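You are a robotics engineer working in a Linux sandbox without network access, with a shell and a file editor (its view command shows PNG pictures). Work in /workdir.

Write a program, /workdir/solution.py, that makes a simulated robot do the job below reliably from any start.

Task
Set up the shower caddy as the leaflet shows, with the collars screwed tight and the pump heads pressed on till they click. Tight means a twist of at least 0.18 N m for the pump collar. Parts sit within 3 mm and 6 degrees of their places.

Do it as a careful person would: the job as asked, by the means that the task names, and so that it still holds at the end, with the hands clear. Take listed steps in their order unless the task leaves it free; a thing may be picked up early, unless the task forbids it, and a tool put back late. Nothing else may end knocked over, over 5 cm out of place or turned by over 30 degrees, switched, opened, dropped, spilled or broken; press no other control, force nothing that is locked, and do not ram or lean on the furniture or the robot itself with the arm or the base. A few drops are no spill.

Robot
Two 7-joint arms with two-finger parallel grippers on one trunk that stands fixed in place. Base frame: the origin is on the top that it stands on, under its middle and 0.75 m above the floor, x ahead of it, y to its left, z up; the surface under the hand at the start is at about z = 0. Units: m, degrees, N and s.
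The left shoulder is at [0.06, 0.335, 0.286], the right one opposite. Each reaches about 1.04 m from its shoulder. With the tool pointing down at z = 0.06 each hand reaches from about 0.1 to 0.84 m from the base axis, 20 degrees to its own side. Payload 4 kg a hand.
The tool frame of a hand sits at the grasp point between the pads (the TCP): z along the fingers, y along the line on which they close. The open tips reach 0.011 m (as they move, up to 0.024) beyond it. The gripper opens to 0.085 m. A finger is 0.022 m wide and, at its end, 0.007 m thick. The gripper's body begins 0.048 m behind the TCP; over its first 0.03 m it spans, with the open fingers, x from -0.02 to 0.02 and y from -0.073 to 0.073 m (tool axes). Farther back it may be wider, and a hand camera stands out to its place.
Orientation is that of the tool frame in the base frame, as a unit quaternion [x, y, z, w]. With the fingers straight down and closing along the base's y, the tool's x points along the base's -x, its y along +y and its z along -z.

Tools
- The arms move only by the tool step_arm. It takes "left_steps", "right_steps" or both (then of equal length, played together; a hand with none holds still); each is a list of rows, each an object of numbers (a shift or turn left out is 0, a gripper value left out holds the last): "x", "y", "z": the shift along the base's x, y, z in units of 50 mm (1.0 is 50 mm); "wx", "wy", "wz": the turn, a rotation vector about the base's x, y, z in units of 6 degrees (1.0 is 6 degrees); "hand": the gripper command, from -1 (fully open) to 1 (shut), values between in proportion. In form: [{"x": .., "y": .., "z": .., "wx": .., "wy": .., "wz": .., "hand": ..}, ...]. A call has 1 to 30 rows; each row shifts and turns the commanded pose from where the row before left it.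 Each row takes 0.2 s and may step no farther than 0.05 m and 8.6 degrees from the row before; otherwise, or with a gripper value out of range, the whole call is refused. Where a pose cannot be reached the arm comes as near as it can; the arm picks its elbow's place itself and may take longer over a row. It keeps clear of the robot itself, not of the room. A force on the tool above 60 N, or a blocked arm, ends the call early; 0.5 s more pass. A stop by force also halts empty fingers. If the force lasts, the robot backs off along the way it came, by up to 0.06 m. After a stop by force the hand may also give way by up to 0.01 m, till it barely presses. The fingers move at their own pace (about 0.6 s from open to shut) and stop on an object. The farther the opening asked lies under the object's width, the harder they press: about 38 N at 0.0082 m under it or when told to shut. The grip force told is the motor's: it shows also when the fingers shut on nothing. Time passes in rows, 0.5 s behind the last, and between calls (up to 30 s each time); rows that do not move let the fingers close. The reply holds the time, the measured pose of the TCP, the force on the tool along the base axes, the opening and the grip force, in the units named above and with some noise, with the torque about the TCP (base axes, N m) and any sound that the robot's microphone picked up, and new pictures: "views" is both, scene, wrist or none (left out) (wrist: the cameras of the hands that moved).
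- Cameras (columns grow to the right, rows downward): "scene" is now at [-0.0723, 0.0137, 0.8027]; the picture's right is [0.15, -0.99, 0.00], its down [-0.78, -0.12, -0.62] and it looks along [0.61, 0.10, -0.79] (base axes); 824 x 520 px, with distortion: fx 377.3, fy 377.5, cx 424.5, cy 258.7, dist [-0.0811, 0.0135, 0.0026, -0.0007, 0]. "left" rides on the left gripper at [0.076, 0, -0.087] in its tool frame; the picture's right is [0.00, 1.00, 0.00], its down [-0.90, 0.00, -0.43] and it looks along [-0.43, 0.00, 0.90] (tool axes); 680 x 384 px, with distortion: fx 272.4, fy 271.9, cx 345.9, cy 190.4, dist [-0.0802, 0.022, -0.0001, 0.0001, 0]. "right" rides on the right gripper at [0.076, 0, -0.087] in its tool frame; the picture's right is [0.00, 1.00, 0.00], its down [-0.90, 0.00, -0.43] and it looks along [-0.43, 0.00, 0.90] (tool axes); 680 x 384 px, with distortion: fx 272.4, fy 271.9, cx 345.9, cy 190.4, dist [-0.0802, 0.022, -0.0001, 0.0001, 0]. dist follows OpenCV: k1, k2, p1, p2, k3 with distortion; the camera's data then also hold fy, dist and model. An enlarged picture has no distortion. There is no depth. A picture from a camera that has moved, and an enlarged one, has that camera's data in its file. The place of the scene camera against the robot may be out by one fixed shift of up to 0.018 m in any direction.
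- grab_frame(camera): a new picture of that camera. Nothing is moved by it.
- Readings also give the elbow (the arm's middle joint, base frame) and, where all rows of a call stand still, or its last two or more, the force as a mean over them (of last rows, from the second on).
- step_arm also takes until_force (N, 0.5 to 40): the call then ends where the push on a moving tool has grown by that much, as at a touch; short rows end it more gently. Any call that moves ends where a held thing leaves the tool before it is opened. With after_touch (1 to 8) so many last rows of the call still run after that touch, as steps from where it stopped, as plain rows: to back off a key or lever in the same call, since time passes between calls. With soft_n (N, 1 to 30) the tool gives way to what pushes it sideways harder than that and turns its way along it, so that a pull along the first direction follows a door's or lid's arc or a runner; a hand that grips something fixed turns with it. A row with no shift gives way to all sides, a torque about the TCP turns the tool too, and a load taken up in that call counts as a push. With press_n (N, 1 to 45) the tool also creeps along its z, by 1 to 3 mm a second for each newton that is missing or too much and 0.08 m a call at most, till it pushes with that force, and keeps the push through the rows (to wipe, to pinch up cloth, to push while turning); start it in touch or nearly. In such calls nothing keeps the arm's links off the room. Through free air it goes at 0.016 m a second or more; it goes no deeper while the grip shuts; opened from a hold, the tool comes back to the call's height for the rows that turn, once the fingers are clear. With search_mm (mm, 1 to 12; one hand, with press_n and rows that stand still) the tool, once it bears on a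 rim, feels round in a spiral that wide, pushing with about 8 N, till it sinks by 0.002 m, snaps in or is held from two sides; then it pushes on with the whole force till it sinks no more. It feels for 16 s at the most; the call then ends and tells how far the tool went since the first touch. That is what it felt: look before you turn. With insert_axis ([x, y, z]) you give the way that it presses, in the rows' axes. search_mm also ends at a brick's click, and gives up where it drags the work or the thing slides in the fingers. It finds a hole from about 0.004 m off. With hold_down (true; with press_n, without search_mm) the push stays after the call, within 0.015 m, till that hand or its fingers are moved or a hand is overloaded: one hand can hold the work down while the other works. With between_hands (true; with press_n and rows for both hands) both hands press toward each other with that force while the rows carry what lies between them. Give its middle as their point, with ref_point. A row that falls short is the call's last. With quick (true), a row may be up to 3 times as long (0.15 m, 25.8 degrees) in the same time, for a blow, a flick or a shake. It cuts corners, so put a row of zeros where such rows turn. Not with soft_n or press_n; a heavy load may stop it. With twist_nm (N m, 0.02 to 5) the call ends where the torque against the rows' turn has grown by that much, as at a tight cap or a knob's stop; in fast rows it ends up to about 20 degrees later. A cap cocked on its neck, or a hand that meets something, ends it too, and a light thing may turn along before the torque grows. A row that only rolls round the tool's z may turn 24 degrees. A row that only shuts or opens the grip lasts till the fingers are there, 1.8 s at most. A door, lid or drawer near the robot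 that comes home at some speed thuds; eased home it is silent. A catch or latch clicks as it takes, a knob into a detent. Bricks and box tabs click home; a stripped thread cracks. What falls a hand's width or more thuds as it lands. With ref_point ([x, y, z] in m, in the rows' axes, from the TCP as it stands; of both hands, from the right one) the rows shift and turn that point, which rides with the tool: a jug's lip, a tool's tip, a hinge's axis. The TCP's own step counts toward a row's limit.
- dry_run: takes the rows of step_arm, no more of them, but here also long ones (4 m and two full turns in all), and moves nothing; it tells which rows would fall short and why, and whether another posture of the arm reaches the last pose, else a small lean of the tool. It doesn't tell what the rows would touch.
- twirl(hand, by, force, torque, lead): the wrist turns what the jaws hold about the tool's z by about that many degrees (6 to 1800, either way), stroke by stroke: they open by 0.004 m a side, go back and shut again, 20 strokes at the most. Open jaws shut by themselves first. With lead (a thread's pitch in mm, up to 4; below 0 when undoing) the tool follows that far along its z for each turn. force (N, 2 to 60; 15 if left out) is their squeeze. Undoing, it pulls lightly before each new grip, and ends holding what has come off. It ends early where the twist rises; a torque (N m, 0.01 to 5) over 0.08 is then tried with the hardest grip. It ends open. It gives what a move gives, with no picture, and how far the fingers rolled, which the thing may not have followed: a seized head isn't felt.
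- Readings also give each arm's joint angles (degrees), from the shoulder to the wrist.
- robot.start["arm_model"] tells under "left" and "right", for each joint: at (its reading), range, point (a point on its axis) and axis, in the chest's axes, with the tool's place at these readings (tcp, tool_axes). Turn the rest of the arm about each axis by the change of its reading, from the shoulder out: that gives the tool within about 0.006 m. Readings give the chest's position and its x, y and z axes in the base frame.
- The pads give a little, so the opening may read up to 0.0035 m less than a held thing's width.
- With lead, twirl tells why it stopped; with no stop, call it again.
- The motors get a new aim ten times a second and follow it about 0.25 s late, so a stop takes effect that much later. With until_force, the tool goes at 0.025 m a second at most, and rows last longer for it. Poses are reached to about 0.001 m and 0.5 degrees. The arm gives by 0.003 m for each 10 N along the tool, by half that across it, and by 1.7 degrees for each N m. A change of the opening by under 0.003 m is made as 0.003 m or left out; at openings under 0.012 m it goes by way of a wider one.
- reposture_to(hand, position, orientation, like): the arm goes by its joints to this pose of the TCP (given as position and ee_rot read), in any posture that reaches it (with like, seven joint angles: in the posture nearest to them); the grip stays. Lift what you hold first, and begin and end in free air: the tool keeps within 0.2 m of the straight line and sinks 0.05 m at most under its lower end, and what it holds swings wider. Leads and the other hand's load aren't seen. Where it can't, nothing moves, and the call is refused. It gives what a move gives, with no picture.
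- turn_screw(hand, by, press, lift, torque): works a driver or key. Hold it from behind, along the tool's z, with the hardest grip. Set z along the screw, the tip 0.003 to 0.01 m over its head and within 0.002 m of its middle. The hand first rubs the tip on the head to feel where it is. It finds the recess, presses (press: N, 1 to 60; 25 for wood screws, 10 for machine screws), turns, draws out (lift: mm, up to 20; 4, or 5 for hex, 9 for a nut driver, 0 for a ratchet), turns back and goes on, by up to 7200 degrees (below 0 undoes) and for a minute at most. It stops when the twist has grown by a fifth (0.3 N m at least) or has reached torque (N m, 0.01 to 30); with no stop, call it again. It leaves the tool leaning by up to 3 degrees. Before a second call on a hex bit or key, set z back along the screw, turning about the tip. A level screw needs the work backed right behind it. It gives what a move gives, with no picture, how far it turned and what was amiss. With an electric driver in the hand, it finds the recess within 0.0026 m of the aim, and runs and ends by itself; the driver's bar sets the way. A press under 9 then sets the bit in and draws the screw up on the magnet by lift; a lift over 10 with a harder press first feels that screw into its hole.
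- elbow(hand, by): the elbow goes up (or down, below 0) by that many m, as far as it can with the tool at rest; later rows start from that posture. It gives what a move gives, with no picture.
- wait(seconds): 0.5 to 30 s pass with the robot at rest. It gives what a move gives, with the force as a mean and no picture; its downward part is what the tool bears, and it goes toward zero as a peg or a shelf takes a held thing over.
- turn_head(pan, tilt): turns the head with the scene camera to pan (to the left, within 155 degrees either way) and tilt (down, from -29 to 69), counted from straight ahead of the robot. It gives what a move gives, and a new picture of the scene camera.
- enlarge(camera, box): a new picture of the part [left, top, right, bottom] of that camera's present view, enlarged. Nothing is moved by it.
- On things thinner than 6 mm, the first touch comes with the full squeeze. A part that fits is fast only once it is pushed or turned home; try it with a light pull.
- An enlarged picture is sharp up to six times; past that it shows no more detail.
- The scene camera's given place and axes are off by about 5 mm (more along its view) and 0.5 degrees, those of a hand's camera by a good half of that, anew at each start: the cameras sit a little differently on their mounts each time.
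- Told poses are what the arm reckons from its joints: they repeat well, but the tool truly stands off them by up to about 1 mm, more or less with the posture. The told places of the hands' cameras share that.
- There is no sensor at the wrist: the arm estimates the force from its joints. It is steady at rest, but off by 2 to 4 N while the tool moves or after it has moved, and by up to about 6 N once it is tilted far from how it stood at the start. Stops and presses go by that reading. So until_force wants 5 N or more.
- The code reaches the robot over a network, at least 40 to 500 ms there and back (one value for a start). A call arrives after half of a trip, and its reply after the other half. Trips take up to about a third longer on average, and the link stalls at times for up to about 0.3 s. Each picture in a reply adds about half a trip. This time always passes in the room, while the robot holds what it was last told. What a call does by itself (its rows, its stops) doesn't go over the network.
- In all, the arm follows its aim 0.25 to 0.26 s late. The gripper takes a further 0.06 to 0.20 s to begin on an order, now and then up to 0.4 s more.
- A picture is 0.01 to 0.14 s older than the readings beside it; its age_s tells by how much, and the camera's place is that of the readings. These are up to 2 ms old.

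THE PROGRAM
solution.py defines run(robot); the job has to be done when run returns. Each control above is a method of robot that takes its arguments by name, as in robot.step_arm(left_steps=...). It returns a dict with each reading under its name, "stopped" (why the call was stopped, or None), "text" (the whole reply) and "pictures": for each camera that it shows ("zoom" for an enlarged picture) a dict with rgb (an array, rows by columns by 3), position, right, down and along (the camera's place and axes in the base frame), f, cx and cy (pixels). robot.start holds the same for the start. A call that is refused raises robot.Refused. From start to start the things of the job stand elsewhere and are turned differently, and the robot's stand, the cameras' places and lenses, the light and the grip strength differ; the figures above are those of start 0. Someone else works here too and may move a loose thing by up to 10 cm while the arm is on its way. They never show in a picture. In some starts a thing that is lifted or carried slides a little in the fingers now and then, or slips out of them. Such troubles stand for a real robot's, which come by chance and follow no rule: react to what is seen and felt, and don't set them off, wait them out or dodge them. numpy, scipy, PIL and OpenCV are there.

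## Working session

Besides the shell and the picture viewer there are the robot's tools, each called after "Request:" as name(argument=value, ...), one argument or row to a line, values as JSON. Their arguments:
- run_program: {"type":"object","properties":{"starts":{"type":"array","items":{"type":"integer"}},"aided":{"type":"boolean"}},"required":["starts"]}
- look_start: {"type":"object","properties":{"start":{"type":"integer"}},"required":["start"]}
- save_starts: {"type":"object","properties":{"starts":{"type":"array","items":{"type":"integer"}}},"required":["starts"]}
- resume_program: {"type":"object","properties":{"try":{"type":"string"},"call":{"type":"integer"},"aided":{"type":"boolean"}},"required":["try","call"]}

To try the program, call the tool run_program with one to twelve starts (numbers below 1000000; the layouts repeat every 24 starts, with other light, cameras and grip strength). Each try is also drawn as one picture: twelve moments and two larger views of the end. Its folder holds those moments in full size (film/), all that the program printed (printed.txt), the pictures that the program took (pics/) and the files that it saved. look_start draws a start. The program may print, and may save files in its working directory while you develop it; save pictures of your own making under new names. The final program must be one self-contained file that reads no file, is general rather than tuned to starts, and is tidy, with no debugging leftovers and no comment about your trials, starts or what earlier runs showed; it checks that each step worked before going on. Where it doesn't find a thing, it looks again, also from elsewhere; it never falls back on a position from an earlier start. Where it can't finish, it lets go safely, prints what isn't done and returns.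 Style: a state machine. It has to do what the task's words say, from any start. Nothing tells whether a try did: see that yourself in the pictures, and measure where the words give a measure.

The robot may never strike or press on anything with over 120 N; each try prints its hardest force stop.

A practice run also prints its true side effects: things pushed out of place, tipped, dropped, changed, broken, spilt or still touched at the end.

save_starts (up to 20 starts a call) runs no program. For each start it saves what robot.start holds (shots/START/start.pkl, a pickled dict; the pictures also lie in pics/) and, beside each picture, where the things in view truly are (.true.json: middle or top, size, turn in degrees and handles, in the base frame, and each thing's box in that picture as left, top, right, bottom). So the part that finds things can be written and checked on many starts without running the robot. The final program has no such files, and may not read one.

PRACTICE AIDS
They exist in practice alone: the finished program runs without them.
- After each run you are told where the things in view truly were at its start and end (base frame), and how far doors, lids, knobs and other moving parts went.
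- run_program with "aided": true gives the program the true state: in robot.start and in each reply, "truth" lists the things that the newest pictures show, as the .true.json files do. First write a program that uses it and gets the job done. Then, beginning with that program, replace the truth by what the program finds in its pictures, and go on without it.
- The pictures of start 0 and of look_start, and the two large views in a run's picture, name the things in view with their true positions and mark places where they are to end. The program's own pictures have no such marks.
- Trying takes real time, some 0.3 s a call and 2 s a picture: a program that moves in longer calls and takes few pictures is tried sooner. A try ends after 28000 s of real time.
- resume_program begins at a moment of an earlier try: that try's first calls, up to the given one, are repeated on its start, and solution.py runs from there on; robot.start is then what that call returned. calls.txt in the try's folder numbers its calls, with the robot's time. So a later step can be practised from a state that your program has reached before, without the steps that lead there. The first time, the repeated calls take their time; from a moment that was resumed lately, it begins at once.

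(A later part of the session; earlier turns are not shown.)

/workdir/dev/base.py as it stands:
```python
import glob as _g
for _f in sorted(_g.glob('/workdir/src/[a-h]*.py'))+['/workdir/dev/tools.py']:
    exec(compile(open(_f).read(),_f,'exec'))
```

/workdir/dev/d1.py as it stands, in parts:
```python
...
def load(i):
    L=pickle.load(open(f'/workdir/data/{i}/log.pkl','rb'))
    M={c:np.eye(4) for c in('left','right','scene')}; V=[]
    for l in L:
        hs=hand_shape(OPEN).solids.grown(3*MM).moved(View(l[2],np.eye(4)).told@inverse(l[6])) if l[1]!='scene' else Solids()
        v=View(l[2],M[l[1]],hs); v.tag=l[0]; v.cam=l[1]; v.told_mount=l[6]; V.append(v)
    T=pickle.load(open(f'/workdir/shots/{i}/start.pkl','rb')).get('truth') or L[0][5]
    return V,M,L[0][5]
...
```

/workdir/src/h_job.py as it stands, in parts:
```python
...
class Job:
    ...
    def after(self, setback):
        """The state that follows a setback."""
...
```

```bash
cd /workdir && cat dev/hook.py dev/drop.py dev/scen.py dev/brief.sh dev/ctx.sh dev/sum.sh dev/offline.py build.sh
```

```text
# ---- development logging (not part of the final program)
import pickle as _pickle, time as _time, traceback as _tb
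_LOG = open('log.txt', 'w'); _REC = []; _ST = dict(n=0, t=0, truth=None, t0=_time.time())
def _log(*a):
    print(f"[{_ST['n']} {_ST['t']:.0f}s]", *a, file=_LOG, flush=True)
def _p(p):
    return 'None' if p is None else f"{(p[:3,3]*1000).round(1).tolist()} y{heading(p[:3,0]):.1f} t{angle_between(p[:3,2],Z):.1f}"
def _r(v, k=1): return np.round(v, k).tolist()
class _Spy:
    def __init__(s, robot): s._r = robot; s.start = robot.start; s.Refused = robot.Refused
    def __getattr__(s, name):
        f = getattr(s._r, name)
        def call(**k):
            try: r = f(**k)
            except s._r.Refused as e:
                _log('REFUSED', name, e); raise
            _ST['last'] = r; _ST['n'] += 1; _ST['t'] = r.get('t', _ST['t'])
            for pic in r.get('pictures', {}).values(): pic['n'] = _ST['n']
            if r.get('truth'): _ST['truth'] = r['truth']
            extra = [l for l in r['text'].split('\n') if l and not l.startswith(('t:', 'left_', 'right_', 'chest', 'head pan', 'truth', 'left joints allow', 'right joints allow'))] if name not in ('enlarge', 'grab_frame', 'turn_head') else []
            if r.get('stopped') or extra or name in ('elbow', 'reposture_to'):
                h = k.get('hand') or ('left' if 'left_steps' in k else 'right')
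                _log('   ', name, h, {a: b for a, b in k.items() if not a.endswith('steps') and a not in ('hand', 'position', 'orientation', 'like')}, '|'.join(extra).replace('the force on the tool changed by as much as was asked; the commanded pose now lies on the row\'s line, as far along', 'FORCE')[:600], 'F', r.get(h + '_ft_force'), 'w', r.get(h + '_width'))
            return r
        return call
_view_init = View.__init__
def _vi(s, picture, camera, robot=Solids()):
    _view_init(s, picture, camera, robot); s.n = picture.get('n', 0)
    if s.n: _REC.append(('view', s.n, {k: v for k, v in picture.items() if k != 'rgb'}, robot.poses, robot.halves, robot.rounds, camera.mount, camera.table, id(camera), _ST['truth'], camera.slop))
View.__init__ = _vi
def _wrap(cls, name, after):
    f = getattr(cls, name)
    def g(s, *a, **k):
        t = _time.time(); r = f(s, *a, **k); after(s, r, _time.time() - t, *a, **k); return r
    g.__name__ = name; setattr(cls, name, g)
def _truth(thing, pose=None):
    if not _ST['truth'] or thing.pose is None: return ''
    m = apply(thing.pose if pose is None else pose, thing.shape.middle)
    c = [t for t in _ST['truth'] if thing.name.split()[-1] in t['name'] and norm(np.array(t['centre']) - m) < 0.03]
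    return f" TRUE{_r((np.array(c[0]['centre']) - m) * 1000)} t{c[0].get('tilt')} y{c[0].get('yaw')}" if c else ''
def _world(w): return [(t.name, None if t.pose is None else t.pose.copy()) for t in w.fixtures + w.parts]
def _sight(w, f, dt, thing, views, *a, **k):
    if 'quiet' in _ST: return _ST['quiet'].append(f)
    d = difference(f.pose, thing.pose); sol = solids_of(w.others(thing))
    each = '/'.join('%.2f:%.1f' % edge_support(thing.shape, f.pose, [v], sol) for v in views)
    _log(f'  sight {thing.name} #{[v.n for v in views]} d{_r(d[:3]*1000)} r{_r(np.degrees(d[3:]))} p{f.support:.2f} ({each}) c{f.colour:.2f}' + _truth(thing, f.pose))
    for v in views: _REC.append(('sight', v.n, thing.name, thing.pose.copy(), f.pose, [(t.name, t.pose.copy()) for t in w.others(thing)], a, k, [v.n for v in views]))
_wrap(World, 'sight', _sight)
_wrap(World, 'note', lambda w, r, dt, part, f: _log(f'  note {part.name}', f and f'{_p(f.pose)} p{f.support:.2f} c{f.colour:.2f} s{f.score:.2f}' + _truth(part)))
_wrap(World, 'look', lambda w, r, dt, m, *a, **k: _log(f'  look {_r(m,2)} #{w.views and w.views[-1].n} eye {w.views and _r(w.views[-1].eye,2)} {dt:.0f}s'))
def _fix(w, r, dt):
    for t in w.fixtures: _log('  fixture', t.name, _p(t.pose), _truth(t))
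    for c in [a.camera for a in w.rig.arms] + [w.rig.scene]: d = difference(c.mount, np.eye(4)); _log('  mount', _r(d[:3] * 1000), _r(np.degrees(d[3:]), 2))
_wrap(World, 'survey_fixtures', _fix); _wrap(World, 'survey_parts', _fix)
_wrap(Arm, 'feel', lambda a, r, dt, *x, **k: _log(f'  feel met={r} tool {_p(a.tool)} part {_p(a.load.pose) if a.load else ""} F{_r(a.force)}'))
_wrap(Arm, 'grip', lambda a, r, dt, o: _log(f'  grip {o} w={a.width}'))
_wrap(Arm, 'push_down', lambda a, r, dt, *x, **k: _log(f'  push {x} {k} tool {_p(a.tool)} part {_p(a.load.pose) if a.load else ""} F{_r(a.force)}'))
_sl = World.sight_load
def _sight_load(w, arm, views, *a):
    _ST['quiet'] = []; before = arm.hold.copy(); part = arm.load; p0 = part.pose.copy(); f = _sl(w, arm, views, *a); q = _ST.pop('quiet')
    lo = q[-1]; dl = difference(inverse(arm.tool) @ lo.pose, before); sol = solids_of(w.others(part))
    each = '/'.join('%.2f:%.1f' % edge_support(part.shape, f.pose, [v], sol) for v in views)
    _log(f'  held {part.name} #{[v.n for v in views]} firm p{q[0].support:.2f} loose p{lo.support:.2f} {_r(dl[:3]*1000)} {_r(np.degrees(dl[3:]))} {"SLID" if f is lo else "firm"} ({each})' + _truth(part, f.pose))
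    for v in views: _REC.append(('sight', v.n, part.name, p0, f.pose, [(t.name, t.pose.copy()) for t in w.others(part)], (), dict(tool=arm.tool.copy(), width=arm.width), [v.n for v in views]))
    return f
World.sight_load = _sight_load
def _mv(p):
    return f'{p.arm.name} cost {p.cost:.1f} lean {angle_between(p.take.grip.tool[:3,2],-Z):.0f} w {p.take.grip.width*1000:.0f} open {p.take.opening}/{p.leave.opening}' + (' THEN ' + _mv(p.then) if p.then else '')
def _state(name):
    f = getattr(Job, name)
    def g(s):
        w = s.world; _ST['job'] = s
        _REC.append(('state', _ST['n'], name, _world(w), [(a.tool, a.joints, a.width) for a in s.rig.arms], w.table and w.table.sides, s.steps.index(s.step),
                     dict(sure=[t.sure for t in w.parts], steps=[(t.part and w.parts.index(t.part), t.fast, t.done) for t in s.steps], mounts=[(c.mount.copy(), c.table) for c in [s.rig.scene] + [a.camera for a in s.rig.arms]],
                          loads=[(a.load and w.parts.index(a.load), a.hold, a.held_width) for a in s.rig.arms])))
        if name not in ('choose', 'find', 'plan', 'approach', 'grasp', 'carry', 'align', 'lower', 'release', 'check'): _log('STATE', name)
        t = _time.process_time()
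        try: r = f(s)
        except (Setback, ValueError) as e:
            _log('SETBACK', s.step.kind.name, 'in', name, ':', e if isinstance(e, Setback) else _tb.format_exc()); _pickle.dump(_REC, open('rec.pkl', 'wb')); raise
        if name == 'plan' and r in (State.APPROACH, State.CARRY):
            _log(f'== {s.step.kind.name} {_mv(s.move)} from {_p(s.part.pose)} cpu {_time.process_time()-t:.0f}s real {_time.time()-_ST["t0"]:.0f}s')
        return r
    g.__name__ = name; setattr(Job, name, g)
for _n in State:
    if _n is not State.DONE: _state(_n.name.lower())
_run = run
def run(robot):
    _REC.append(('start', {k: v for k, v in robot.start.items()}))
    try: _run(_Spy(robot))
    except BaseException:
        _log(_tb.format_exc()); print(_tb.format_exc()[-400:])
    finally:
        _log('END real', round(_time.time() - _ST['t0']), 'cpu', round(_time.process_time()), 'MB', __import__('resource').getrusage(0).ru_maxrss // 1024)
        _pickle.dump(_REC, open('rec.pkl', 'wb'))


# ---- development only: let go of parts on the way, to practise recovery
import os as _os, re as _re, json as _json
_D = dict(left={}, armed=False)
_init0 = Job.__init__
def _only(s, robot):
    _init0(s, robot)
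    plans = _json.load(open('/workdir/scratch/drop.json'))
    key = '%.4f' % robot.start['left_position'][0] + '%.4f' % robot.start['right_position'][1]
    plan = plans.get(key, plans['default']); _log('SCENARIO', key, plan)
    _D['rng'] = np.random.default_rng(abs(hash((plans['seed'], float(robot.start['left_position'][1])))) % 2**32)
    s.steps = [s.steps[int(i)] for i in plan]; s.step = s.steps[0]
    _D['left'] = dict(zip(s.steps, plan.values()))
Job.__init__ = _only
_carry0 = Job.carry
def _carry(s):
    _D['armed'] = _D['left'][s.step] > 0 and not s.move.then and s.step
    try: return _carry0(s)
    finally: _D['armed'] = False
Job.carry = _carry
_follow0 = Arm.follow
def _follow(a, poses, opening=None, settle=1):
    if _D['armed'] and a.load and len(poses) > 2:
        _D['left'][_D['armed']] -= 1
        k = int(_D['rng'].integers(1, len(poses)))
        rows = as_rows(a.tool, poses)[:k + 3]; rows[k]['hand'] = hand_command(a.width + 0.012)
        rows += [{}, {}]
        a.step(rows); a.grip(0)
        _log('DROP', a.load.name, f'row {k}/{len(poses)}', _p(a.load.pose))
        raise Setback('dropped on purpose')
    return _follow0(a, poses, opening, settle)
Arm.follow = _follow
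_after0 = Job.after
def _after(s, setback):
    if 'on purpose' in str(setback): s.step.tries = 0; return State.RECOVER
    r = _after0(s, setback)
    if s.step.tries > 5 and s.surveyed and not s.holder:
        _log('GIVEUP', s.step.kind.name); print('GIVEUP', s.step.kind.name); gone = s.step
        s.steps = [t for t in s.steps if t is not gone and t.guide is not gone]; s.step = s.steps[0]; s.given_up = False
    return r
Job.after = _after
import sys,json,pickle
S=dict(A={0:1,1:1,2:1,3:2,4:2,5:1}, B={0:0,1:0,3:0,4:0,6:3,9:2,10:2}, C={1:0,12:1,13:2,14:1,15:1,16:1,17:1,18:2},
       T={0:0,1:0,2:0,3:2,4:2,5:2}, P={0:0,2:0,12:2,13:2,14:2}, H={0:0,1:0,2:0,3:0,4:0,5:0,9:2,10:2,11:2}, F={i:0 for i in range(19)})
out={'default':S['F'],'seed':int(sys.argv[1])}
for a in sys.argv[2:]:
    st=pickle.load(open(f'/workdir/shots/{a[1:]}/start.pkl','rb')); out['%.4f'%st['left_position'][0]+'%.4f'%st['right_position'][1]]=S[a[0]]
json.dump(out,open('/workdir/scratch/drop.json','w')); print(len(out)-2,'scenarios')
#!/bin/bash
# brief.sh RUN from to : compact story between call numbers
awk -F'[][ ]' -v a=$2 -v b=$3 '$2>=a && $2<=b' /workdir/runs/$1/log.txt | grep -E "${4:-==|DROP|SETBACK|GIVEUP|note|held|STATE (set|drag)}" | sed -e 's/ cpu.*//; s/; the commanded.*//; s/stopped in row/row/; s/ [0-9]*s\]/]/; s/, .insert_axis.: \[0, 0, -1\]//; s/ as the tool got//; s/  */ /g; s/, /,/g; s/ open [0-9./]*//g' | cut -c1-${5:-175}
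#!/bin/bash
# ctx.sh RUN pattern before after [width] [nth]
f=/workdir/runs/$1/log.txt; n=$(grep -n -- "$2" $f | sed -n "${6:-1}p" | cut -d: -f1)
sed -n "$((n-$3>0?n-$3:1)),$((n+$4))p" $f | sed -e 's/the commanded pose is now the measured one//; s/stopped in row/row/; s/, .insert_axis.: \[0, 0, -1\]//; s/ as the tool got//; s/  */ /g' | cut -c1-${5:-200}
#!/bin/bash
# dev/sum.sh 016 : setbacks and ends of a batch
for d in $(ls -d /workdir/runs/$1_* | sort -t t -k4 -n); do echo "--- ${d##*/} steps $(grep -c '== ' $d/log.txt) $(tail -1 $d/log.txt) | $(tail -1 $d/printed.txt | cut -c1-60)"; grep -E "SETBACK|Error|REFUSED|THEN|STATE (drag|set_down)" $d/log.txt | cut -c1-${2:-150} | head -${3:-8}; done
exec(open('/workdir/dev/replay.py').read().split("if __name__")[0])
class FR:
    Refused=KeyError
    def __init__(s,start): s.start=start
def job_at(run,n,name=None):
    r=[r for r in run.R if r[0]=='state' and r[1]<=n and name in (None,r[2])][-1]
    job=Job(FR(run.R[0][1])); w=job.world; d=r[7]
    for t,(_,p) in zip(w.fixtures+w.parts,r[3]): t.pose=p
    for t,s in zip(w.parts,d['sure']): t.sure=s
    for st,(i,fast,done) in zip(job.steps,d['steps']):
        st.part=None if i is None else w.parts[i]; st.fast,st.done=fast,done
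        if st.part: w.placed.append(st.part)
    for c,(m,t) in zip([job.rig.scene]+[a.camera for a in job.rig.arms],d['mounts']): c.mount[:]=m; c.table=t
    for a,(tool,j,wd),(i,hold,hw) in zip(job.rig.arms,r[4],d['loads']):
        a.tool,a.joints,a.width=tool,j,wd; a.elbow=a.kinematics.elbows(tool); a.load=None if i is None else w.parts[i]; a.hold,a.held_width=hold,hw
    w.tray.shape=tray_shape(); w.unknown=Solids(); w.table=Table.__new__(Table); w.table.sides=r[5]
    job.step=job.steps[r[6]]; job.surveyed=True
    return job
#!/bin/bash
# ./build.sh final | dev [extra.py]
cd /workdir
if [ "$1" = final ]; then cat src/*.py > solution.py; else cat src/*.py $2 dev/hook.py > solution.py; fi
python3 -m py_compile solution.py && wc -l solution.py
```

```bash
cd /workdir && cat src/c_vision.py
```

```text
# ------------------------------------------------------------------- vision

# Colours relative to the table's, as (brightness, red over green, blue over green) in logarithms:
# the share of the picture, the mean, and the lower triangle of the spread.
COLOURS = {
    "table": (4, -0.01, 0.00, 0.00, 0.160, -0.002, 0.015, 0.005, -0.001, 0.017),
    "wood": (3, 0.04, 0.17, -0.14, 0.177, -0.008, 0.023, 0.013, -0.010, 0.024),
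    "floor": (1, -1.15, 0.42, -0.12, 0.250, 0, 0.080, 0, 0, 0.060),
    "other": (1, -0.60, 0.10, -0.05, 0.600, 0, 0.400, 0, 0, 0.400),
    "grey": (1, -0.33, 0.05, 0.09, 0.141, 0.004, 0.015, 0.004, 0.001, 0.018),
    "white": (1, 0.11, 0.09, 0.01, 0.182, -0.020, 0.026, 0.029, -0.021, 0.027),
    "black": (1, -0.78, 0.13, -0.03, 0.254, 0.000, 0.043, -0.010, -0.074, 0.040),
    "chrome": (0.5, -0.41, 0.11, 0.02, 0.332, -0.025, 0.030, 0.028, -0.038, 0.032),
    "bristle": (0.5, -0.46, 0.24, -0.28, 0.299, -0.013, 0.070, 0.021, -0.101, 0.036),
    "timber": (1, -0.25, 0.30, -0.38, 0.310, -0.034, 0.025, 0.062, -0.042, 0.049),
    "green": (1, 0.03, -0.05, -0.23, 0.200, -0.007, 0.032, 0.020, 0.008, 0.029),
    "teal": (1, -0.50, -0.53, -0.02, 0.274, 0.062, 0.268, 0.010, -0.029, 0.032),
    "purple": (1, -0.41, 0.38, 0.57, 0.233, -0.021, 0.085, -0.023, 0.140, 0.098),
    "orange": (1, -0.51, 0.57, -0.58, 0.271, -0.048, 0.089, 0.075, -0.146, 0.098),
}


@dataclass
class Camera:
    """What is learnt about a camera: the error of its told pose and the colour in which it shows the table."""
    mount: np.ndarray = field(default_factory=lambda: np.eye(4))
    table: np.ndarray = None
    slop: float = 0.0  # how far its pictures may disagree with where the hands reckon they are
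    play: float = 4 * MM  # how far it may sit from its told place

    def balance(self, views):
        """Take the commonest pale green in the working area for the table."""
        area = np.array(list(itertools.product(spaced(0.25, 0.7, 0.01), spaced(-0.55, 0.55, 0.01), [0.0])))
        samples = []
        for view in views:
            pixels, _ = view.project(area)
            x, y = pixels[view.contains(pixels) & ~view.robot.hide(view.eye, area)].astype(int).T
            samples.append(np.log(view.rgb[y, x] + 10.0))
        samples = np.vstack(samples)
        tints, tint = samples[:, [0, 2]] - samples[:, 1:2], np.array([-0.04, -0.1])
        prior = np.exp(-0.5 * norm((tints - tint) / (0.08, 0.15)) ** 2)
        prior *= samples[:, 1] > np.quantile(samples[:, 1], 0.3)
        for width in (0.06, 0.04, 0.03, 0.03, 0.03):
            weight = prior * np.exp(-0.5 * (norm(tints - tint) / width) ** 2) + 1e-12
            tint = weight @ tints / weight.sum()
        self.table = weight @ samples / weight.sum()


class View:
    """One picture with its camera and with the robot's own solids as they stood."""

    def __init__(self, picture, camera, robot=Solids()):
        self.rgb = np.ascontiguousarray(picture["rgb"])
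        left, _, right = np.linalg.svd(np.c_[picture["right"], picture["down"], picture["along"]])
        self.told = frame(picture["position"], left @ right)
        self.camera, self.robot = camera, robot
        self.focal = np.array([picture["f"], picture.get("fy", picture["f"])])
        self.middle = np.array([picture["cx"], picture["cy"]])
        self.lens = np.array(picture.get("dist", np.zeros(5)), float)
        self.size = np.array(self.rgb.shape[1::-1])

    @property
    def pose(self):
        return self.told @ self.camera.mount

    @property
    def eye(self):
        return self.pose[:3, 3]

    def project(self, points):
        """Pixel places and depths."""
        pose = self.pose
        local = (points - pose[:3, 3]) @ pose[:3, :3]
        depth = np.maximum(local[..., 2], 1e-3)
        flat = local[..., :2] / depth[..., None]
        if self.lens.any():
            k1, k2, p1, p2, _ = self.lens
            x, y = flat[..., 0], flat[..., 1]
            r2 = np.minimum(x * x + y * y, 4)
            flat = flat * (1 + r2 * (k1 + k2 * r2))[..., None] + np.stack(
                [2 * p1 * x * y + p2 * (r2 + 2 * x * x), p1 * (r2 + 2 * y * y) + 2 * p2 * x * y], -1)
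        return flat * self.focal + self.middle, depth

    def rays(self, pixels):
        """Directions of unit depth through the pixels."""
        flat = ((pixels - self.middle) / self.focal).reshape(-1, 1, 2)
        flat = cv2.undistortPoints(flat, np.eye(3), self.lens)[:, 0]
        return spin(self.pose, np.c_[flat, np.ones(len(flat))])

    def contains(self, pixels, margin=2):
        return ((pixels > margin) & (pixels < self.size - 1 - margin)).all(-1)

    def box_round(self, points):
        """The part of the picture that shows the points, no smaller than is sharp when enlarged; else the whole."""
        pixels, _ = self.project(points)
        low, high = np.maximum(pixels.min(0), 0), np.minimum(pixels.max(0), self.size)
        if (high - low).min() < 4:
            low, high = 0, self.size
        half = np.clip((high - low) / 2 + 3, self.size / 11, self.size / 2)
        middle = np.clip((low + high) / 2, half, self.size - half)
        return np.r_[middle - half, middle + half].astype(int).tolist()

    @functools.lru_cache(maxsize=14)
    def slopes(self, blur):
        """Colour gradients along x and y, as step heights relative to the local brightness."""
        smooth = cv2.GaussianBlur(self.rgb.astype(np.float32), (0, 0), blur)
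        level = cv2.GaussianBlur(smooth.mean(2), (0, 0), 2 + 2 * blur)[..., None] + 30
        gain = np.float32(2.5 * np.hypot(blur, 1) / 8) / level
        return [cv2.Sobel(smooth, -1, *order) * gain for order in ((1, 0), (0, 1))]

    def chances(self):
        """Each colour's chance at each pixel, in 255ths; a clipped channel counts as at least that bright."""
        smooth = cv2.GaussianBlur(self.rgb.astype(np.float32), (0, 0), 0.8)
        red, green, blue = cv2.split(np.log(smooth + 10) - self.camera.table.astype(np.float32))
        light, warm, cool = (red + green + blue) / 3, red - green, blue - green
        clipped = smooth[..., 0] > 248, smooth[..., 1] > 248
        chances = {}
        for name, (share, l, w, c, ll, wl, ww, cl, cw, cc) in COLOURS.items():
            first = (light - l) / ll
            second, third = warm - w - wl * first, cool - c - cl * first
            second = np.where(clipped[0] & (second < 0), 0.2 * second, second) / ww
            third = (np.where(clipped[1] & (third > 0), 0.3 * third, third) - cw * second) / cc
            chances[name] = share / (ll * ww * cc) / np.square(np.square(5 + first ** 2 + second ** 2 + third ** 2))
        total = sum(chances.values())
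        return {name: (255 * chance / total).astype(np.uint8) for name, chance in chances.items()}

    def chance(self, colours):
        return sum(self.chances[name] for name in colours) * np.float32(1 / 255)


def sample(image, pixels):
    """Bilinear values at a 2-D array of pixel places."""
    return cv2.remap(image, pixels.astype(np.float32), None, cv2.INTER_LINEAR, borderMode=cv2.BORDER_REPLICATE)


@dataclass
class Match:
    """Model edge points of one view with the picture's edges across them."""
    points: np.ndarray
    normals: np.ndarray
    offsets: np.ndarray  # candidate places along each normal
    strengths: np.ndarray
    grain: np.ndarray  # how coarse the picture is at each point
    rows: np.ndarray

    def nearest(self, moved, width):
        """Offset and support of the most plausible edge, once the points have moved so far."""
        width = np.hypot(width, 0.6 * self.grain)[:, None]
        support = self.strengths * np.exp(-0.5 * ((self.offsets - moved[:, None]) / width) ** 2)
        best = support.argmax(1)[:, None]
        return np.take_along_axis(self.offsets, best, 1)[:, 0], np.take_along_axis(support, best, 1)[:, 0]


def match_edges(view, shape, pose, others, reach):
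    """Search the picture across each visible model edge, up to reach to either side."""
    eye = view.eye
    point, along, out, facing = shape.contour(pose, eye)
    pixel, depth = view.project(point)
    rows = np.flatnonzero(facing & view.contains(pixel, 4))
    if len(rows):
        own = shape.solids.moved(pose).grown(-0.3 * MM).entries(eye, point[rows]) < 1
        own[shape.edges[rows, 13].astype(int), np.arange(len(rows))] = False
        hiders = others + view.robot
        hiders = hiders.near(np.vstack([eye, point[rows]]), 0)
        rows = rows[~own.any(0) & ~hiders.hide(eye, point[rows])]
    if len(rows) < 4:
        return None
    point, out, pixel = point[rows], out[rows], pixel[rows]
    tangent = unit(view.project(point + 1e-4 * along[rows])[0] - pixel)
    normal = tangent[:, ::-1] * (1, -1)
    scale = ((view.project(point + 1e-4 * out)[0] - pixel) * normal).sum(1) / 1e-4
    normal, scale = normal * np.sign(scale)[:, None], np.abs(scale)
    span = max(reach * np.median(scale), 3.0)
    blur = 0.8 if span < 10 else 1.5 if span < 24 else 2.6
    steps = np.linspace(-span, span, 2 * int(np.ceil(span / (0.6 * blur))) + 1)
    places = pixel[:, None] + steps[:, None] * normal[:, None]
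    gx, gy = (sample(image, places) for image in view.slopes(blur))
    crossing = norm(gx * normal[:, :1, None] + gy * normal[:, 1:, None])
    response = crossing - norm(gx * tangent[:, :1, None] + gy * tangent[:, 1:, None])
    before, here, after = crossing[:, :-2], crossing[:, 1:-1], crossing[:, 2:]
    peak = (here >= before) & (here > after)
    fine = np.where(peak, (before - after) / np.minimum(2 * (before - 2 * here + after), -1e-9), 0)
    height = np.clip(response[:, 1:-1] - 0.02, 0, None) * peak
    strengths = height / (height + 0.06) * (0.5 + 0.5 * height / (height.max(1, keepdims=True) + 1e-6))
    offsets = (steps[1:-1] + fine * (steps[1] - steps[0])) / scale[:, None]
    return Match(point, out, offsets, strengths, np.hypot(1 / scale, view.camera.slop), rows)


def levers(match, origin):
    """How a twist about origin moves the matched points along their normals."""
    return np.c_[match.normals, np.cross(match.points - origin, match.normals)]


def weights(match, support):
    return support / (np.hypot(0.5 * match.grain, 0.25 * MM) ** 2 * 4)


def refine(shape, pose, views, others, doubt, reaches=(6, 3, 1.5), axes=None):
    """Align the model's edges with all views. doubt: deviations (mm, degrees) in the given axes or the pose's."""
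    axes = np.kron(np.eye(2), pose[:3, :3] if axes is None else axes)
    prior = axes @ np.diag(np.r_[np.array(doubt[:3]) * MM, np.radians(doubt[3:])] ** -2) @ axes.T
    anchor, matches = pose, []
    for reach in np.array(reaches) * MM:
        matches = [m for m in (match_edges(v, shape, pose, others, reach) for v in views) if m]
        arms = [levers(m, pose[:3, 3]) for m in matches]
        twist, pull = np.zeros(6), prior @ difference(anchor, pose)
        for width in reach * np.array([0.6, 0.45, 0.3, 0.2, 0.2]):
            stiffness, force = prior.copy(), pull.copy()
            for match, arm in zip(matches, arms):
                offset, support = match.nearest(arm @ twist, width)
                weighted = arm.T * weights(match, support)
                stiffness += weighted @ arm
                force += weighted @ offset
            twist = np.linalg.solve(stiffness, force)
        pose = nudged(pose, twist)
    return pose


def edge_support(shape, pose, views, others, width=0.6):
    """Mean support of the visible model edges, and how many views' worth of them there are."""
    matches = [m for m in (match_edges(v, shape, pose, others, 3 * width * MM) for v in views) if m]
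    support = np.concatenate([[]] + [m.nearest(np.zeros(len(m.rows)), width * MM)[1] for m in matches])
    return support.sum() / (len(support) + 5), len(support) / (0.4 * len(shape.edges))


def mark_support(shape, pose, view, others):
    """How much the picture varies at each of the shape's marks that shows."""
    points, normals = apply(pose, shape.marks[:, :3]), spin(pose, shape.marks[:, 3:])
    pixels, _ = view.project(points)
    shown = view.contains(pixels, 4) & (angle_between(normals, view.eye - points) < 72)
    shown &= ~(others + view.robot).hide(view.eye, points)
    if not shown.any():
        return []
    tangent = view.project(points + MM * pose[:3, 0])[0][shown] - pixels[shown]
    gx, gy = (sample(image, pixels[None, shown])[0] for image in view.slopes(1.5 if norm(tangent).mean() > 4 else 0.8))
    height = norm(gx * unit(tangent)[:, :1] + gy * unit(tangent)[:, 1:])
    return height ** 2 / (height ** 2 + 0.07 ** 2)


def upset_odds(shape, pose, views, others):
    """By how many edge points and marks the pictures favour the thing's being the other way up."""
    def evidence(pose):
        matches = filter(None, (match_edges(view, shape, pose, others, 2.5 * MM) for view in views))
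        supports = [match.nearest(np.zeros(len(match.rows)), 0.8 * MM)[1] for match in matches]
        return (np.concatenate(supports + [mark_support(shape, pose, view, others) for view in views]) - 0.35).sum()
    return evidence(pose @ shape.upset) - evidence(pose)


def calibrate(things, views, others, reaches=(8, 5, 3, 2, 1.5, 1.5)):
    """Fit the cameras' mounts together with (shape, pose) things that lie flat on the table."""
    cameras = list({id(view.camera): view.camera for view in views}.values())
    mounts, poses = [camera.mount for camera in cameras], [pose for _, pose in things]
    count = 6 * (len(poses) + len(mounts))
    flat = np.r_[1, 1, 0.1 * MM, np.radians([0.03, 0.03, 90])]
    loose = [np.repeat([camera.play, np.radians(0.5)], 3) for camera in cameras]
    prior = np.concatenate([flat] * len(poses) + loose) ** -2
    for reach in np.array(reaches) * MM:
        state = np.concatenate([difference(pose, start) for pose, (_, start) in zip(poses, things)]
                               + [difference(mount, np.eye(4)) for mount in mounts])
        terms = []
        for view, (i, (shape, _)) in itertools.product(views, enumerate(things)):
            match = match_edges(view, shape, poses[i], others, reach)
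            if match:
                arm = np.zeros((len(match.rows), count))
                j = len(poses) + [id(m) for m in mounts].index(id(view.camera.mount))
                arm[:, 6 * i:6 * i + 6] = levers(match, poses[i][:3, 3])
                arm[:, 6 * j:6 * j + 6] = -levers(match, view.eye) @ np.kron(np.eye(2), view.told[:3, :3])
                terms.append((match, arm))
        step = np.zeros(count)
        for width in reach * np.array([0.6, 0.45, 0.3, 0.2, 0.2]):
            stiffness, force = np.diag(prior), -prior * state
            for match, arm in terms:
                offset, support = match.nearest(arm @ step, width)
                weighted = arm.T * weights(match, support) * 0.05
                stiffness += weighted @ arm
                force += weighted @ offset
            step = np.linalg.solve(stiffness, force)
        poses = [nudged(pose, twist) for pose, twist in zip(poses, step.reshape(-1, 6))]
        for mount, twist in zip(mounts, step.reshape(-1, 6)[len(poses):]):
            mount[:] = nudged(mount, twist)
    return poses
```

```bash
cd /workdir && grep -A14 -m1 "Traceback" runs/019_start11/log.txt | cut -c1-160; echo; grep -A14 -m1 "Traceback" runs/019_start16/log.txt | cut -c1-160 | tail -8; dev/brief.sh 019_start11 0 2000 '==|DROP|SETBACK|GIVEUP|STATE (set|drag)' 150 | head -50
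```

```text
[92 199s] SETBACK teal plate in plan : Traceback (most recent call last):
  File "solution.py", line 2704, in g
    try: r = f(s)
             ~^^^
  File "solution.py", line 2296, in plan
    self.slide = next(drags(self.part, kind, spaces[self.part], self.world.table), None)
                 ~~~~^^^^^^^^^^^^^^^^^^^^^^^^^^^^^^^^^^^^^^^^^^^^^^^^^^^^^^^^^^^^^^^^^^^
  File "solution.py", line 1834, in drags
    gaps = space.gaps(frame(np.linspace(0, 1, 6)[:, None] * shift), cloud[cloud[:, 2] > cloud[:, 2].min() + 5 * MM])
  File "solution.py", line 1530, in gaps
    near = ((lows < flat.max(0)) & (highs > flat.min(0))).all(1)
                    ~~~~~~~~^^^
    return umr_maximum(a, axis, None, out, keepdims, initial, where)
ValueError: zero-size array to reduction operation maximum which has no identity

  File "solution.py", line 1834, in drags
    gaps = space.gaps(frame(np.linspace(0, 1, 6)[:, None] * shift), cloud[cloud[:, 2] > cloud[:, 2].min() + 5 * MM])
  File "solution.py", line 1530, in gaps
    near = ((lows < flat.max(0)) & (highs > flat.min(0))).all(1)
                    ~~~~~~~~^^^
    return umr_maximum(a, axis, None, out, keepdims, initial, where)
ValueError: zero-size array to reduction operation maximum which has no identity
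[49] == purple bottle right cost 0.3 lean 0 w 50 from [384.2,-278.3,10.8] y-11.1 t0.0
[66] == teal plate right cost 0.7 lean 7 w 50 from [480.1,-295.1,4.0] y89.9 t0.0
[74] DROP teal plate row 8/14 [630.7,-86.5,88.3] y136.9 t0.4
[74] SETBACK teal plate in carry : dropped on purpose
[82] STATE drag
[92] SETBACK teal plate in plan : Traceback (most recent call last):
[92] SETBACK teal plate in plan : Traceback (most recent call last):
[92] SETBACK teal plate in plan : Traceback (most recent call last):
[92] SETBACK teal plate in plan : Traceback (most recent call last):
[92] SETBACK teal plate in plan : Traceback (most recent call last):
[92] GIVEUP teal plate
[92] == purple plate right cost 0.7 lean 13 w 50 from [479.8,-445.1,4.0] y89.9 t0.0
[100] DROP purple plate row 14/21 [575.4,-35.4,136.2] y137.0 t0.2
[100] SETBACK purple plate in carry : dropped on purpose
[108] STATE drag
[121] STATE drag
[124] SETBACK purple plate in drag : it is not where it was
[144] STATE drag
[164] SETBACK purple plate in plan : there is no way to move it
[171] SETBACK purple plate in plan : there is no way to move it
[171] GIVEUP purple plate
[171] == orange plate right cost 0.5 lean 7 w 50 from [480.0,-370.1,4.0] y89.9 t0.0
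[180] DROP orange plate row 5/20 [490.6,-270.8,148.4] y101.9 t1.0
[180] SETBACK orange plate in carry : dropped on purpose
[188] == orange plate right cost 6.1 lean 90 w 50 THEN left cost 6.1 lean 13 w 50 from [479.7,-365.9,13.6] y-91.9 t90.0
[216] == dish right cost 0.7 lean 0 w 58 from [565.1,-471.0,11.7] y148.4 t0.0
[226] DROP dish row 14/23 [423.8,45.2,149.0] y137.0 t0.2
[226] SETBACK dish in carry : dropped on purpose
[234] == dish right cost 0.8 lean 0 w 58 from [413.3,-48.9,16.5] y-43.0 t23.4
[249] == grid right cost 0.5 lean 0 w 58 from [570.5,-365.3,11.7] y89.8 t0.0
[257] DROP grid row 19/20 [419.2,62.0,53.2] y136.9 t0.2
[257] SETBACK grid in carry : dropped on purpose
[274] == soap right cost 0.3 lean 0 w 44 from [609.9,-268.8,10.5] y160.2 t0.0
[282] DROP soap row 1/19 [607.7,-266.7,143.3] y160.0 t0.2
[282] SETBACK soap in carry : dropped on purpose
[290] == soap right cost 0.3 lean 0 w 44 from [609.1,-266.2,10.5] y-19.1 t0.0
[308] == brush left cost 1.0 lean 7 w 32 from [487.1,350.1,9.4] y-70.2 t0.0
[317] DROP brush row 5/17 [470.1,205.0,118.6] y-57.5 t0.7
[317] SETBACK brush in carry : dropped on purpose
[325] == brush left cost 4.7 lean 90 w 32 THEN right cost 4.7 lean 0 w 32 from [498.1,317.5,20.7] y122.9 t90.0
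[332] SETBACK brush in grasp : the fingers missed it
[337] == brush left cost 4.3 lean 90 w 32 THEN right cost 4.3 lean 7 w 32 from [498.2,316.8,20.7] y77.1 t90.0
[344] SETBACK brush in grasp : the fingers missed it
[349] STATE drag
[360] STATE drag
[363] SETBACK brush in drag : it is not where it was
[378] == brush left cost 2.3 lean 110 w 32 THEN right cost 2.3 lean 25 w 32 from [457.4,305.7,20.7] y-102.1 t90.0
[400] DROP brush row 22/26 [448.6,13.0,49.7] y-43.3 t0.2
[400] SETBACK brush in carry : dropped on purpose
[409] == brush right cost 4.0 lean 51 w 32 from [365.4,-93.3,10.8] y170.9 t90.0
```

```bash
cd /workdir && cat dev/replay.py; ls runs/019_start11 | head -20; cat scratch/tr.py; cat scratch/ed.py
```

```text
exec(open('/workdir/dev/base.py').read())
import time,os
KINDS=make_kinds()
SH={k:v.shape for k,v in KINDS.items()}; SH.update(caddy=caddy_shape(),rack=rack_shape(),tray=tray_shape(),leaflet=leaflet_shape(),tub=tub_shape())
class Run:
    def __init__(s,name):
        s.dir=glob.glob(f'/workdir/runs/{name}*')[0] if not os.path.isdir('/workdir/runs/'+name) else '/workdir/runs/'+name
        s.R=pickle.load(open(s.dir+'/rec.pkl','rb')); s.V={r[1]:r for r in s.R if r[0]=='view'}; s.cams={}
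        s.files=sorted((p for p in glob.glob(s.dir+'/pics/*.png') if not os.path.basename(p).startswith('000')),key=lambda p:int(os.path.basename(p).split('_')[0]))
    def view(s,n):
        r=s.V[n]; f=s.files[sorted(s.V).index(n)]
        cam=s.cams.setdefault(r[8],Camera(r[6],r[7],r[10] if len(r)>10 else 0))
        if r[7] is not None: cam.table=r[7]
        v=View({**r[2],'rgb':cv2.imread(f)[...,::-1]},cam,Solids(r[3],r[4],r[5])); v.n=n; v.truth=r[9]
        if cam.table is None: cam.table=[q[7] for q in s.V.values() if q[8]==r[8]][-1]
        return v
    def sights(s,n): return [r for r in s.R if r[0]=='sight' and r[1]==n]
    def state(s,n): return [r for r in s.R if r[0]=='state' and r[1]<=n][-1]
def things(L): return [Thing(n,SH[n],None,p,True) for n,p in L if p is not None]
def overlay(run,n):
    v=run.view(n); im=v.rgb[...,::-1].copy()
    for r in run.sights(n): draw(v,[(SH[r[2]],r[4])],solids_of(things(r[5])),im=im)
    return im
def show(ims,labels,cols=3,w=520):
    sheet([cv2.resize(i,None,fx=min(w/i.shape[1],w*0.72/i.shape[0]),fy=min(w/i.shape[1],w*0.72/i.shape[0]),interpolation=cv2.INTER_AREA) for i in ims],cols,'/workdir/scratch/o.png',1,labels)
if __name__=='__main__' and 'replay' in sys.argv[0]:
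    ims=[];lab=[]
    for a in sys.argv[1:]:
        if '_' in a: run=Run(a)
        else: ims.append(overlay(run,int(a))); lab.append(a)
    show(ims,lab,3 if len(ims)>4 else 2,520 if len(ims)>4 else 680); print('ok')
calls.txt
film
film.png
log.txt
pics
printed.txt
rec.pkl
solution.py
import pickle,sys
R=pickle.load(open(f'/workdir/runs/{sys.argv[1]}/rec.pkl','rb'))
for r in R:
    if r[0]=='view' and r[9] and int(sys.argv[3])<=r[1]<=int(sys.argv[4]):
        for t in r[9]:
            if sys.argv[2] in t['name']: print(r[1],{k:v for k,v in t.items() if k not in('box','boxes')})
def sub(path, old, new, count=1):
    s=open(path).read(); assert s.count(old)>=1, (path, old[:60]); assert count!=1 or s.count(old)==1,(path,'multi',old[:60]); open(path,'w').write(s.replace(old,new))
def between(path, a, b, new):
    s=open(path).read(); assert s.count(a)==1,(path,a,s.count(a)); i=s.index(a); j=len(s) if b is None else s.index(b,i+1); open(path,'w').write(s[:i]+new+s[j:])
A,B,C,D,E,F,G,H=['/workdir/src/'+n+'.py' for n in 'a_geometry b_models c_vision d_search e_robot f_planning g_world h_job'.split()]
```

```bash
cd /workdir && dev/brief.sh 019_start11 74 171 'DROP|SETBACK|note|STATE|sight|feel|step_arm' 190 | grep -v Traceback | head -50
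```

```text
[74] DROP teal plate row 8/14 [630.7,-86.5,88.3] y136.9 t0.4
[74] SETBACK teal plate in carry : dropped on purpose
[74] STATE recover
[77] note teal plate [574.1,-107.5,34.8] y49.6 t102.6 p0.73 c0.57 s1.05 TRUE[1.1,-7.9,-10.1] t90 y-43.0
[82] note teal plate [577.1,-105.7,31.6] y-133.2 t97.9 p0.63 c0.42 s2.31 TRUE[-1.3,-8.8,-8.3] t90 y-43.0
[82] STATE drag
[85] sight teal plate #[84,85] d[0.8,0.2,-0.6] r[-0.9,1.6,-5.2] p0.56 (0.52:0.5/0.52:0.3) c0.29 TRUE[-1.0,-7.9,-7.5] t90 y-43.0
[86] feel met=False tool [597.5,-117.5,52.3] y-0.1 t159.9 part F[0.6,0.5,0.3]
[92] note teal plate [578.5,-141.0,30.8] y136.4 t90.4 p0.56 c0.32 s1.88 TRUE[-2.3,2.6,-9.7] t90 y-43.0
[92] STATE recover
[92] STATE recover
[92] STATE recover
[92] STATE recover
[92] STATE recover
[95] sight purple plate #[94,95] d[0.5,1.3,0.1] r[0.1,0.2,-0.1] p0.69 (0.82:1.1/0.54:1.3) c0.59 TRUE[-0.3,-1.2,-0.1] t0 y90.0
[96] feel met=False tool [483.3,-443.7,41.7] y-0.6 t166.7 part F[1.2,0.7,-0.3]
[99] step_arm right {} heard: thud,thud F [0.2,1.0,-0.7] w 0.0616
[100] DROP purple plate row 14/21 [575.4,-35.4,136.2] y137.0 t0.2
[100] SETBACK purple plate in carry : dropped on purpose
[100] STATE recover
[103] note purple plate [616.0,-77.1,34.9] y-30.1 t37.5 p0.55 c-0.34 s0.31
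[108] note purple plate [629.2,-86.1,-2.4] y-45.3 t2.8 p0.56 c-0.49 s0.65
[108] STATE drag
[113] sight purple plate #[112,113] d[-0.4,0.7,-0.5] r[-0.0,0.2,1.4] p0.55 (0.63:0.3/0.25:0.2) c-0.46
[114] step_arm left {'until_force': 6} row 11 (left hand): FORCE F [1.4,0.7,2.1] w 0.0032
[114] feel met=True tool [630.6,-87.2,53.8] y-19.9 t179.9 part F[1.4,0.7,2.1]
[121] note purple plate [600.5,-38.1,-3.7] y136.9 t1.6 p0.54 c-0.52 s0.27
[121] STATE drag
[124] sight purple plate #[123,124] d[1.5,2.1,-0.3] r[-1.0,1.2,0.9] p0.14 (0.25:0.3/0.03:0.4) c-0.69
[124] SETBACK purple plate in drag : it is not where it was
[124] STATE recover
[127] note purple plate [540.4,-103.6,106.6] y39.0 t39.7 p0.54 c-0.22 s0.50
[132] note purple plate [540.4,-103.5,106.2] y39.5 t39.7 p0.40 c-0.36 s0.07
[135] note purple plate [286.7,50.9,32.8] y-93.0 t26.0 p0.51 c-0.33 s0.85
[139] note purple plate [633.8,-86.2,-3.8] y134.4 t3.5 p0.61 c-0.42 s0.48
[144] note purple plate [643.0,-77.6,-1.3] y-43.0 t25.7 p0.71 c-0.55 s0.90
[144] STATE drag
[147] sight purple plate #[146,147] d[0.1,0.1,0.0] r[-0.1,0.1,0.1] p0.63 (0.63:0.1/0.00:0.0) c-0.39
[148] step_arm left {'until_force': 6} row 11 (left hand): FORCE F [0.7,0.6,2.2] w 0.0036
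[148] feel met=True tool [636.6,-75.3,56.4] y-79.9 t159.9 part F[0.7,0.6,2.2]
[155] note purple plate [617.1,-51.3,-0.2] y-43.1 t21.3 p0.46 c-0.52 s0.42
[159] note purple plate [244.7,-94.5,11.1] y74.1 t60.7 p0.62 c-0.48 s0.69
[164] note purple plate [240.0,-98.1,20.1] y76.8 t73.1 p0.61 c-0.56 s0.69
[164] SETBACK purple plate in plan : there is no way to move it
[164] STATE recover
[171] note purple plate [272.3,-104.4,26.8] y76.8 t84.8 p0.90 c-0.52 s0.70
[171] SETBACK purple plate in plan : there is no way to move it
[171] STATE recover
```

```bash
cd /workdir && export OMP_NUM_THREADS=1 OPENBLAS_NUM_THREADS=1 && python3 dev/replay.py 019_start11 78 80 82 90 92 106 108 119 121
```

```text
Traceback (most recent call last):
  File "/workdir/dev/replay.py", line 30, in <module>
    else: ims.append(overlay(run,int(a))); lab.append(a)
                     ~~~~~~~^^^^^^^^^^^^
  File "/workdir/dev/replay.py", line 21, in overlay
    v=run.view(n); im=v.rgb[...,::-1].copy()
  File "/workdir/dev/replay.py", line 11, in view
    r=s.V[n]; f=s.files[sorted(s.V).index(n)]
      ~~~^^^
KeyError: 78
```

```bash
cd /workdir && ls runs | sed 's/_start.*//' | uniq -c | tr '\n' ' '; echo; for f in runs/01[3-9]_*/log.txt; do n=$(grep -n "left the tool" $f | cut -d: -f1); for k in $n; do echo "${f:5:12} $(head -$k $f | grep '== ' | tail -1 | cut -c1-95) || $(sed -n ${k}p $f | cut -c1-90)"; done; done | sed 's/  */ /g' | cut -c1-230 | head -30
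```

```text
      1 002       1 004       1 005       2 006       1 007       4 008      10 009      10 010       1 011       1 012       1 013       1 014       1 015       6 016       3 017       8 018       8 019 
013_start22/ [276 524s] == head arm left cost 0.6 lean 0 open 0.04 from [528.9, 346.1, 22.0] y0.1 t0.0 real || [285 542s] step_arm left {} left joints allow a turn about the tool's z of: [290.0, -1
013_start22/ [276 524s] == head arm left cost 0.6 lean 0 open 0.04 from [528.9, 346.1, 22.0] y0.1 t0.0 real || [285 542s] SETBACK in carry : the left arm was stopped: stopped in row 12 (left hand): the
013_start22/ [276 524s] == head arm left cost 0.6 lean 0 open 0.04 from [528.9, 346.1, 22.0] y0.1 t0.0 real || <run_path>.Setback: the left arm was stopped: stopped in row 12 (left hand): the held thin
016_start0/l [184 555s] == collar right cost 0.2 lean 17 w 33 open 0.045/0.049 from [212.1, 225.4, 45.0] y40 || [185 562s] step_arm right {} heard: thud|stopped in row 23 (right hand): the held thin
016_start0/l [184 555s] == collar right cost 0.2 lean 17 w 33 open 0.045/0.049 from [212.1, 225.4, 45.0] y40 || [185 562s] SETBACK collar in carry : the right arm was stopped: stopped in row 23 (right h
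017_start3/l [295 626s] == head left cost 0.2 lean 0 w 24 open 0.04/0.04 from [528.6, 345.3, 22.0] y0.0 t0.0 || [318 671s] step_arm left {} stopped in row 5 (left hand): the held thing left the tool
017_start3/l [295 626s] == head left cost 0.2 lean 0 w 24 open 0.04/0.04 from [528.6, 345.3, 22.0] y0.0 t0.0 || [318 671s] SETBACK head in press : the left arm was stopped: stopped in row 5 (left hand):
018_start18/ [265 773s] == head right cost 0.4 lean 0 w 24 open 0.04/0.04 from [324.3, 212.4, 22.0] y45.1 t0 || [266 775s] step_arm right {} stopped in row 3 (right hand): the held thing left the to
018_start18/ [265 773s] == head right cost 0.4 lean 0 w 24 open 0.04/0.04 from [324.3, 212.4, 22.0] y45.1 t0 || [266 775s] SETBACK head in approach : the right arm was stopped: stopped in row 3 (right h
018_start2/l [402 1092s] == grid right cost 0.9 lean 0 w 58 open 0.074/0.074 from [606.1, -371.1, 11.7] y-11 || [409 1106s] step_arm right {} heard: thud|stopped in row 9 (right hand): the held thin
018_start2/l [402 1092s] == grid right cost 0.9 lean 0 w 58 open 0.074/0.074 from [606.1, -371.1, 11.7] y-11 || [409 1106s] SETBACK grid in carry : the right arm was stopped: stopped in row 9 (right han
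018_start22/ [427 1079s] == brush left cost 0.9 lean 7 w 32 open 0.048/0.048 from [610.1, 354.5, 9.3] y61.0 || [435 1100s] step_arm left {} heard: thud|stops so far: 1, the hardest at 72 N|stopped 
018_start22/ [427 1079s] == brush left cost 0.9 lean 7 w 32 open 0.048/0.048 from [610.1, 354.5, 9.3] y61.0 || [435 1100s] SETBACK brush in carry : the left arm was stopped: stopped in row 27 (left han
018_start4/l [400 1036s] == grid right cost 0.6 lean 0 w 58 open 0.074/0.074 from [570.3, -416.1, 13.8] y-90 || [407 1050s] step_arm right {} stopped in row 3 (right hand): the held thing left the t
018_start4/l [400 1036s] == grid right cost 0.6 lean 0 w 58 open 0.074/0.074 from [570.3, -416.1, 13.8] y-90 || [407 1050s] SETBACK grid in carry : the right arm was stopped: stopped in row 3 (right han
018_start8/l [311 913s] == teal plate right cost 1.8 lean 25 w 50 open 0.066/0.066 from [479.4, -295.0, 4.0] || [312 918s] step_arm left {} stopped in row 3 (left hand): the held thing left the tool
018_start8/l [311 913s] == teal plate right cost 1.8 lean 25 w 50 open 0.066/0.066 from [479.4, -295.0, 4.0] || [312 918s] SETBACK teal plate in approach : the left arm was stopped: stopped in row 3 (le
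019_start14/ [218 590s] == head right cost 1.0 lean 0 w 24 open 0.04/0.04 from [275.6, 267.9, 22.0] y45.2 t0 || [242 646s] step_arm right {} stopped in row 4 (right hand): the held thing left the to
019_start16/ [220 428s] == orange plate right cost 1.2 lean 13 w 50 open 0.066/0.066 from [481.5, -371.1, 7. || [227 440s] step_arm right {} stopped in row 6 (right hand): the held thing left the to
019_start16/ [220 428s] == orange plate right cost 1.2 lean 13 w 50 open 0.066/0.066 from [481.5, -371.1, 7. || [227 440s] SETBACK orange plate in carry : the right arm was stopped: stopped in row 6 (ri
019_start16/ [286 560s] == soap right cost 0.1 lean 0 w 44 open 0.06/0.06 from [570.3, -290.3, 10.4] y-90.6 || [296 576s] step_arm right {} stopped in row 4 (right hand): the held thing left the to
019_start16/ [286 560s] == soap right cost 0.1 lean 0 w 44 open 0.06/0.06 from [570.3, -290.3, 10.4] y-90.6 || [296 576s] SETBACK soap in find : the right arm was stopped: stopped in row 4 (right hand)
```

```bash
cd /workdir && cat > dev/after.py <<'EOF'
# after.py RUN : for each DROP / slip the truth of that part in the next views
import pickle,sys,re
for run in sys.argv[1:]:
    R=pickle.load(open(f'/workdir/runs/{run}/rec.pkl','rb')); V=[r for r in R if r[0]=='view']
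    for l in open(f'/workdir/runs/{run}/log.txt'):
        m=re.match(r'\[(\d+) \d+s\] DROP (.*) row \S+ (\S+)',l)
        if m:
            n=int(m[1]); nxt=[v for v in V if v[1]>n][:6]; out=None
            for v in nxt:
                c=[t for t in (v[9] or []) if all(w in t['name'] for w in m[2].split())]
                if c: out=[(t['centre'],t.get('tilt')) for t in c]; break
            print(run[4:],n,m[2],m[3],'views',[v[1] for v in nxt][:5],out)
EOF
python3 dev/after.py 019_start11 019_start16 019_start20 | cut -c1-170
```

```text
start11 74 teal plate [630.7, views [77, 79, 81, 82, 84] None
start11 100 purple plate [575.4, views [103, 105, 107, 108, 112] None
start11 180 orange plate [490.6, views [183, 185, 187, 188, 190] None
start11 226 dish [423.8, views [229, 231, 233, 234, 236] [([0.41, -0.052, 0.027], 24)]
start11 257 grid [419.2, views [260, 262, 264, 265, 268] [([0.418, 0.061, 0.045], 0)]
start11 282 soap [607.7, views [285, 287, 289, 290, 292] [([0.418, 0.061, 0.045], 0), ([0.609, -0.266, 0.023], 0)]
start11 317 brush [470.1, views [320, 322, 324, 325, 327] [([0.54, 0.315, 0.021], 90)]
start11 400 brush [448.6, views [404, 406, 408, 409, 411] [([0.349, -0.135, 0.011], 90)]
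start16 71 teal plate [486.2, views [74, 76, 78, 79, 81] None
start16 105 purple plate [509.6, views [110, 112, 114, 115, 117] None
start16 140 purple plate [520.9, views [144, 146, 148, 149, 151] None
start16 212 orange plate [486.8, views [215, 217, 219, 220, 222] None
start16 243 dish [578.7, views [246, 248, 250, 251, 253] [([0.578, -0.228, 0.026], 34)]
start16 275 grid [578.0, views [278, 280, 282, 283, 285] [([0.579, -0.16, 0.045], 0)]
start16 294 soap [581.7, views [299, 301, 303, 304, 306] [([0.58, -0.16, 0.045], 0), ([0.588, -0.172, 0.063], 0)]
start16 328 brush [590.5, views [331, 333, 335, 336, 340] [([0.532, 0.17, 0.021], 90)]
start16 359 brush [586.0, views [363, 365, 367, 368, 371] [([0.568, -0.048, 0.046], 90)]
start20 73 teal plate [420.2, views [76, 78, 80, 81, 83] None
start20 129 purple plate [439.9, views [132, 134, 136, 137, 139] None
start20 156 purple plate [453.3, views [159, 161, 163, 164, 168] None
start20 241 orange plate [483.7, views [245, 247, 249, 250, 252] None
start20 322 dish [591.6, views [325, 327, 329, 330, 332] [([0.601, -0.386, 0.032], 20)]
start20 353 grid [576.0, views [356, 358, 360, 361, 363] [([0.548, -0.331, 0.02], 0)]
start20 384 soap [625.8, views [387, 389, 391, 392, 394] [([0.605, -0.135, 0.045], 0), ([0.641, -0.271, 0.021], 19)]
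start20 416 brush [492.9, views [419, 421, 423, 424, 426] [([0.474, 0.238, 0.054], 0)]
start20 432 brush [505.6, views [435, 437, 438, 440, 442] [([0.544, 0.114, 0.011], 90)]
```

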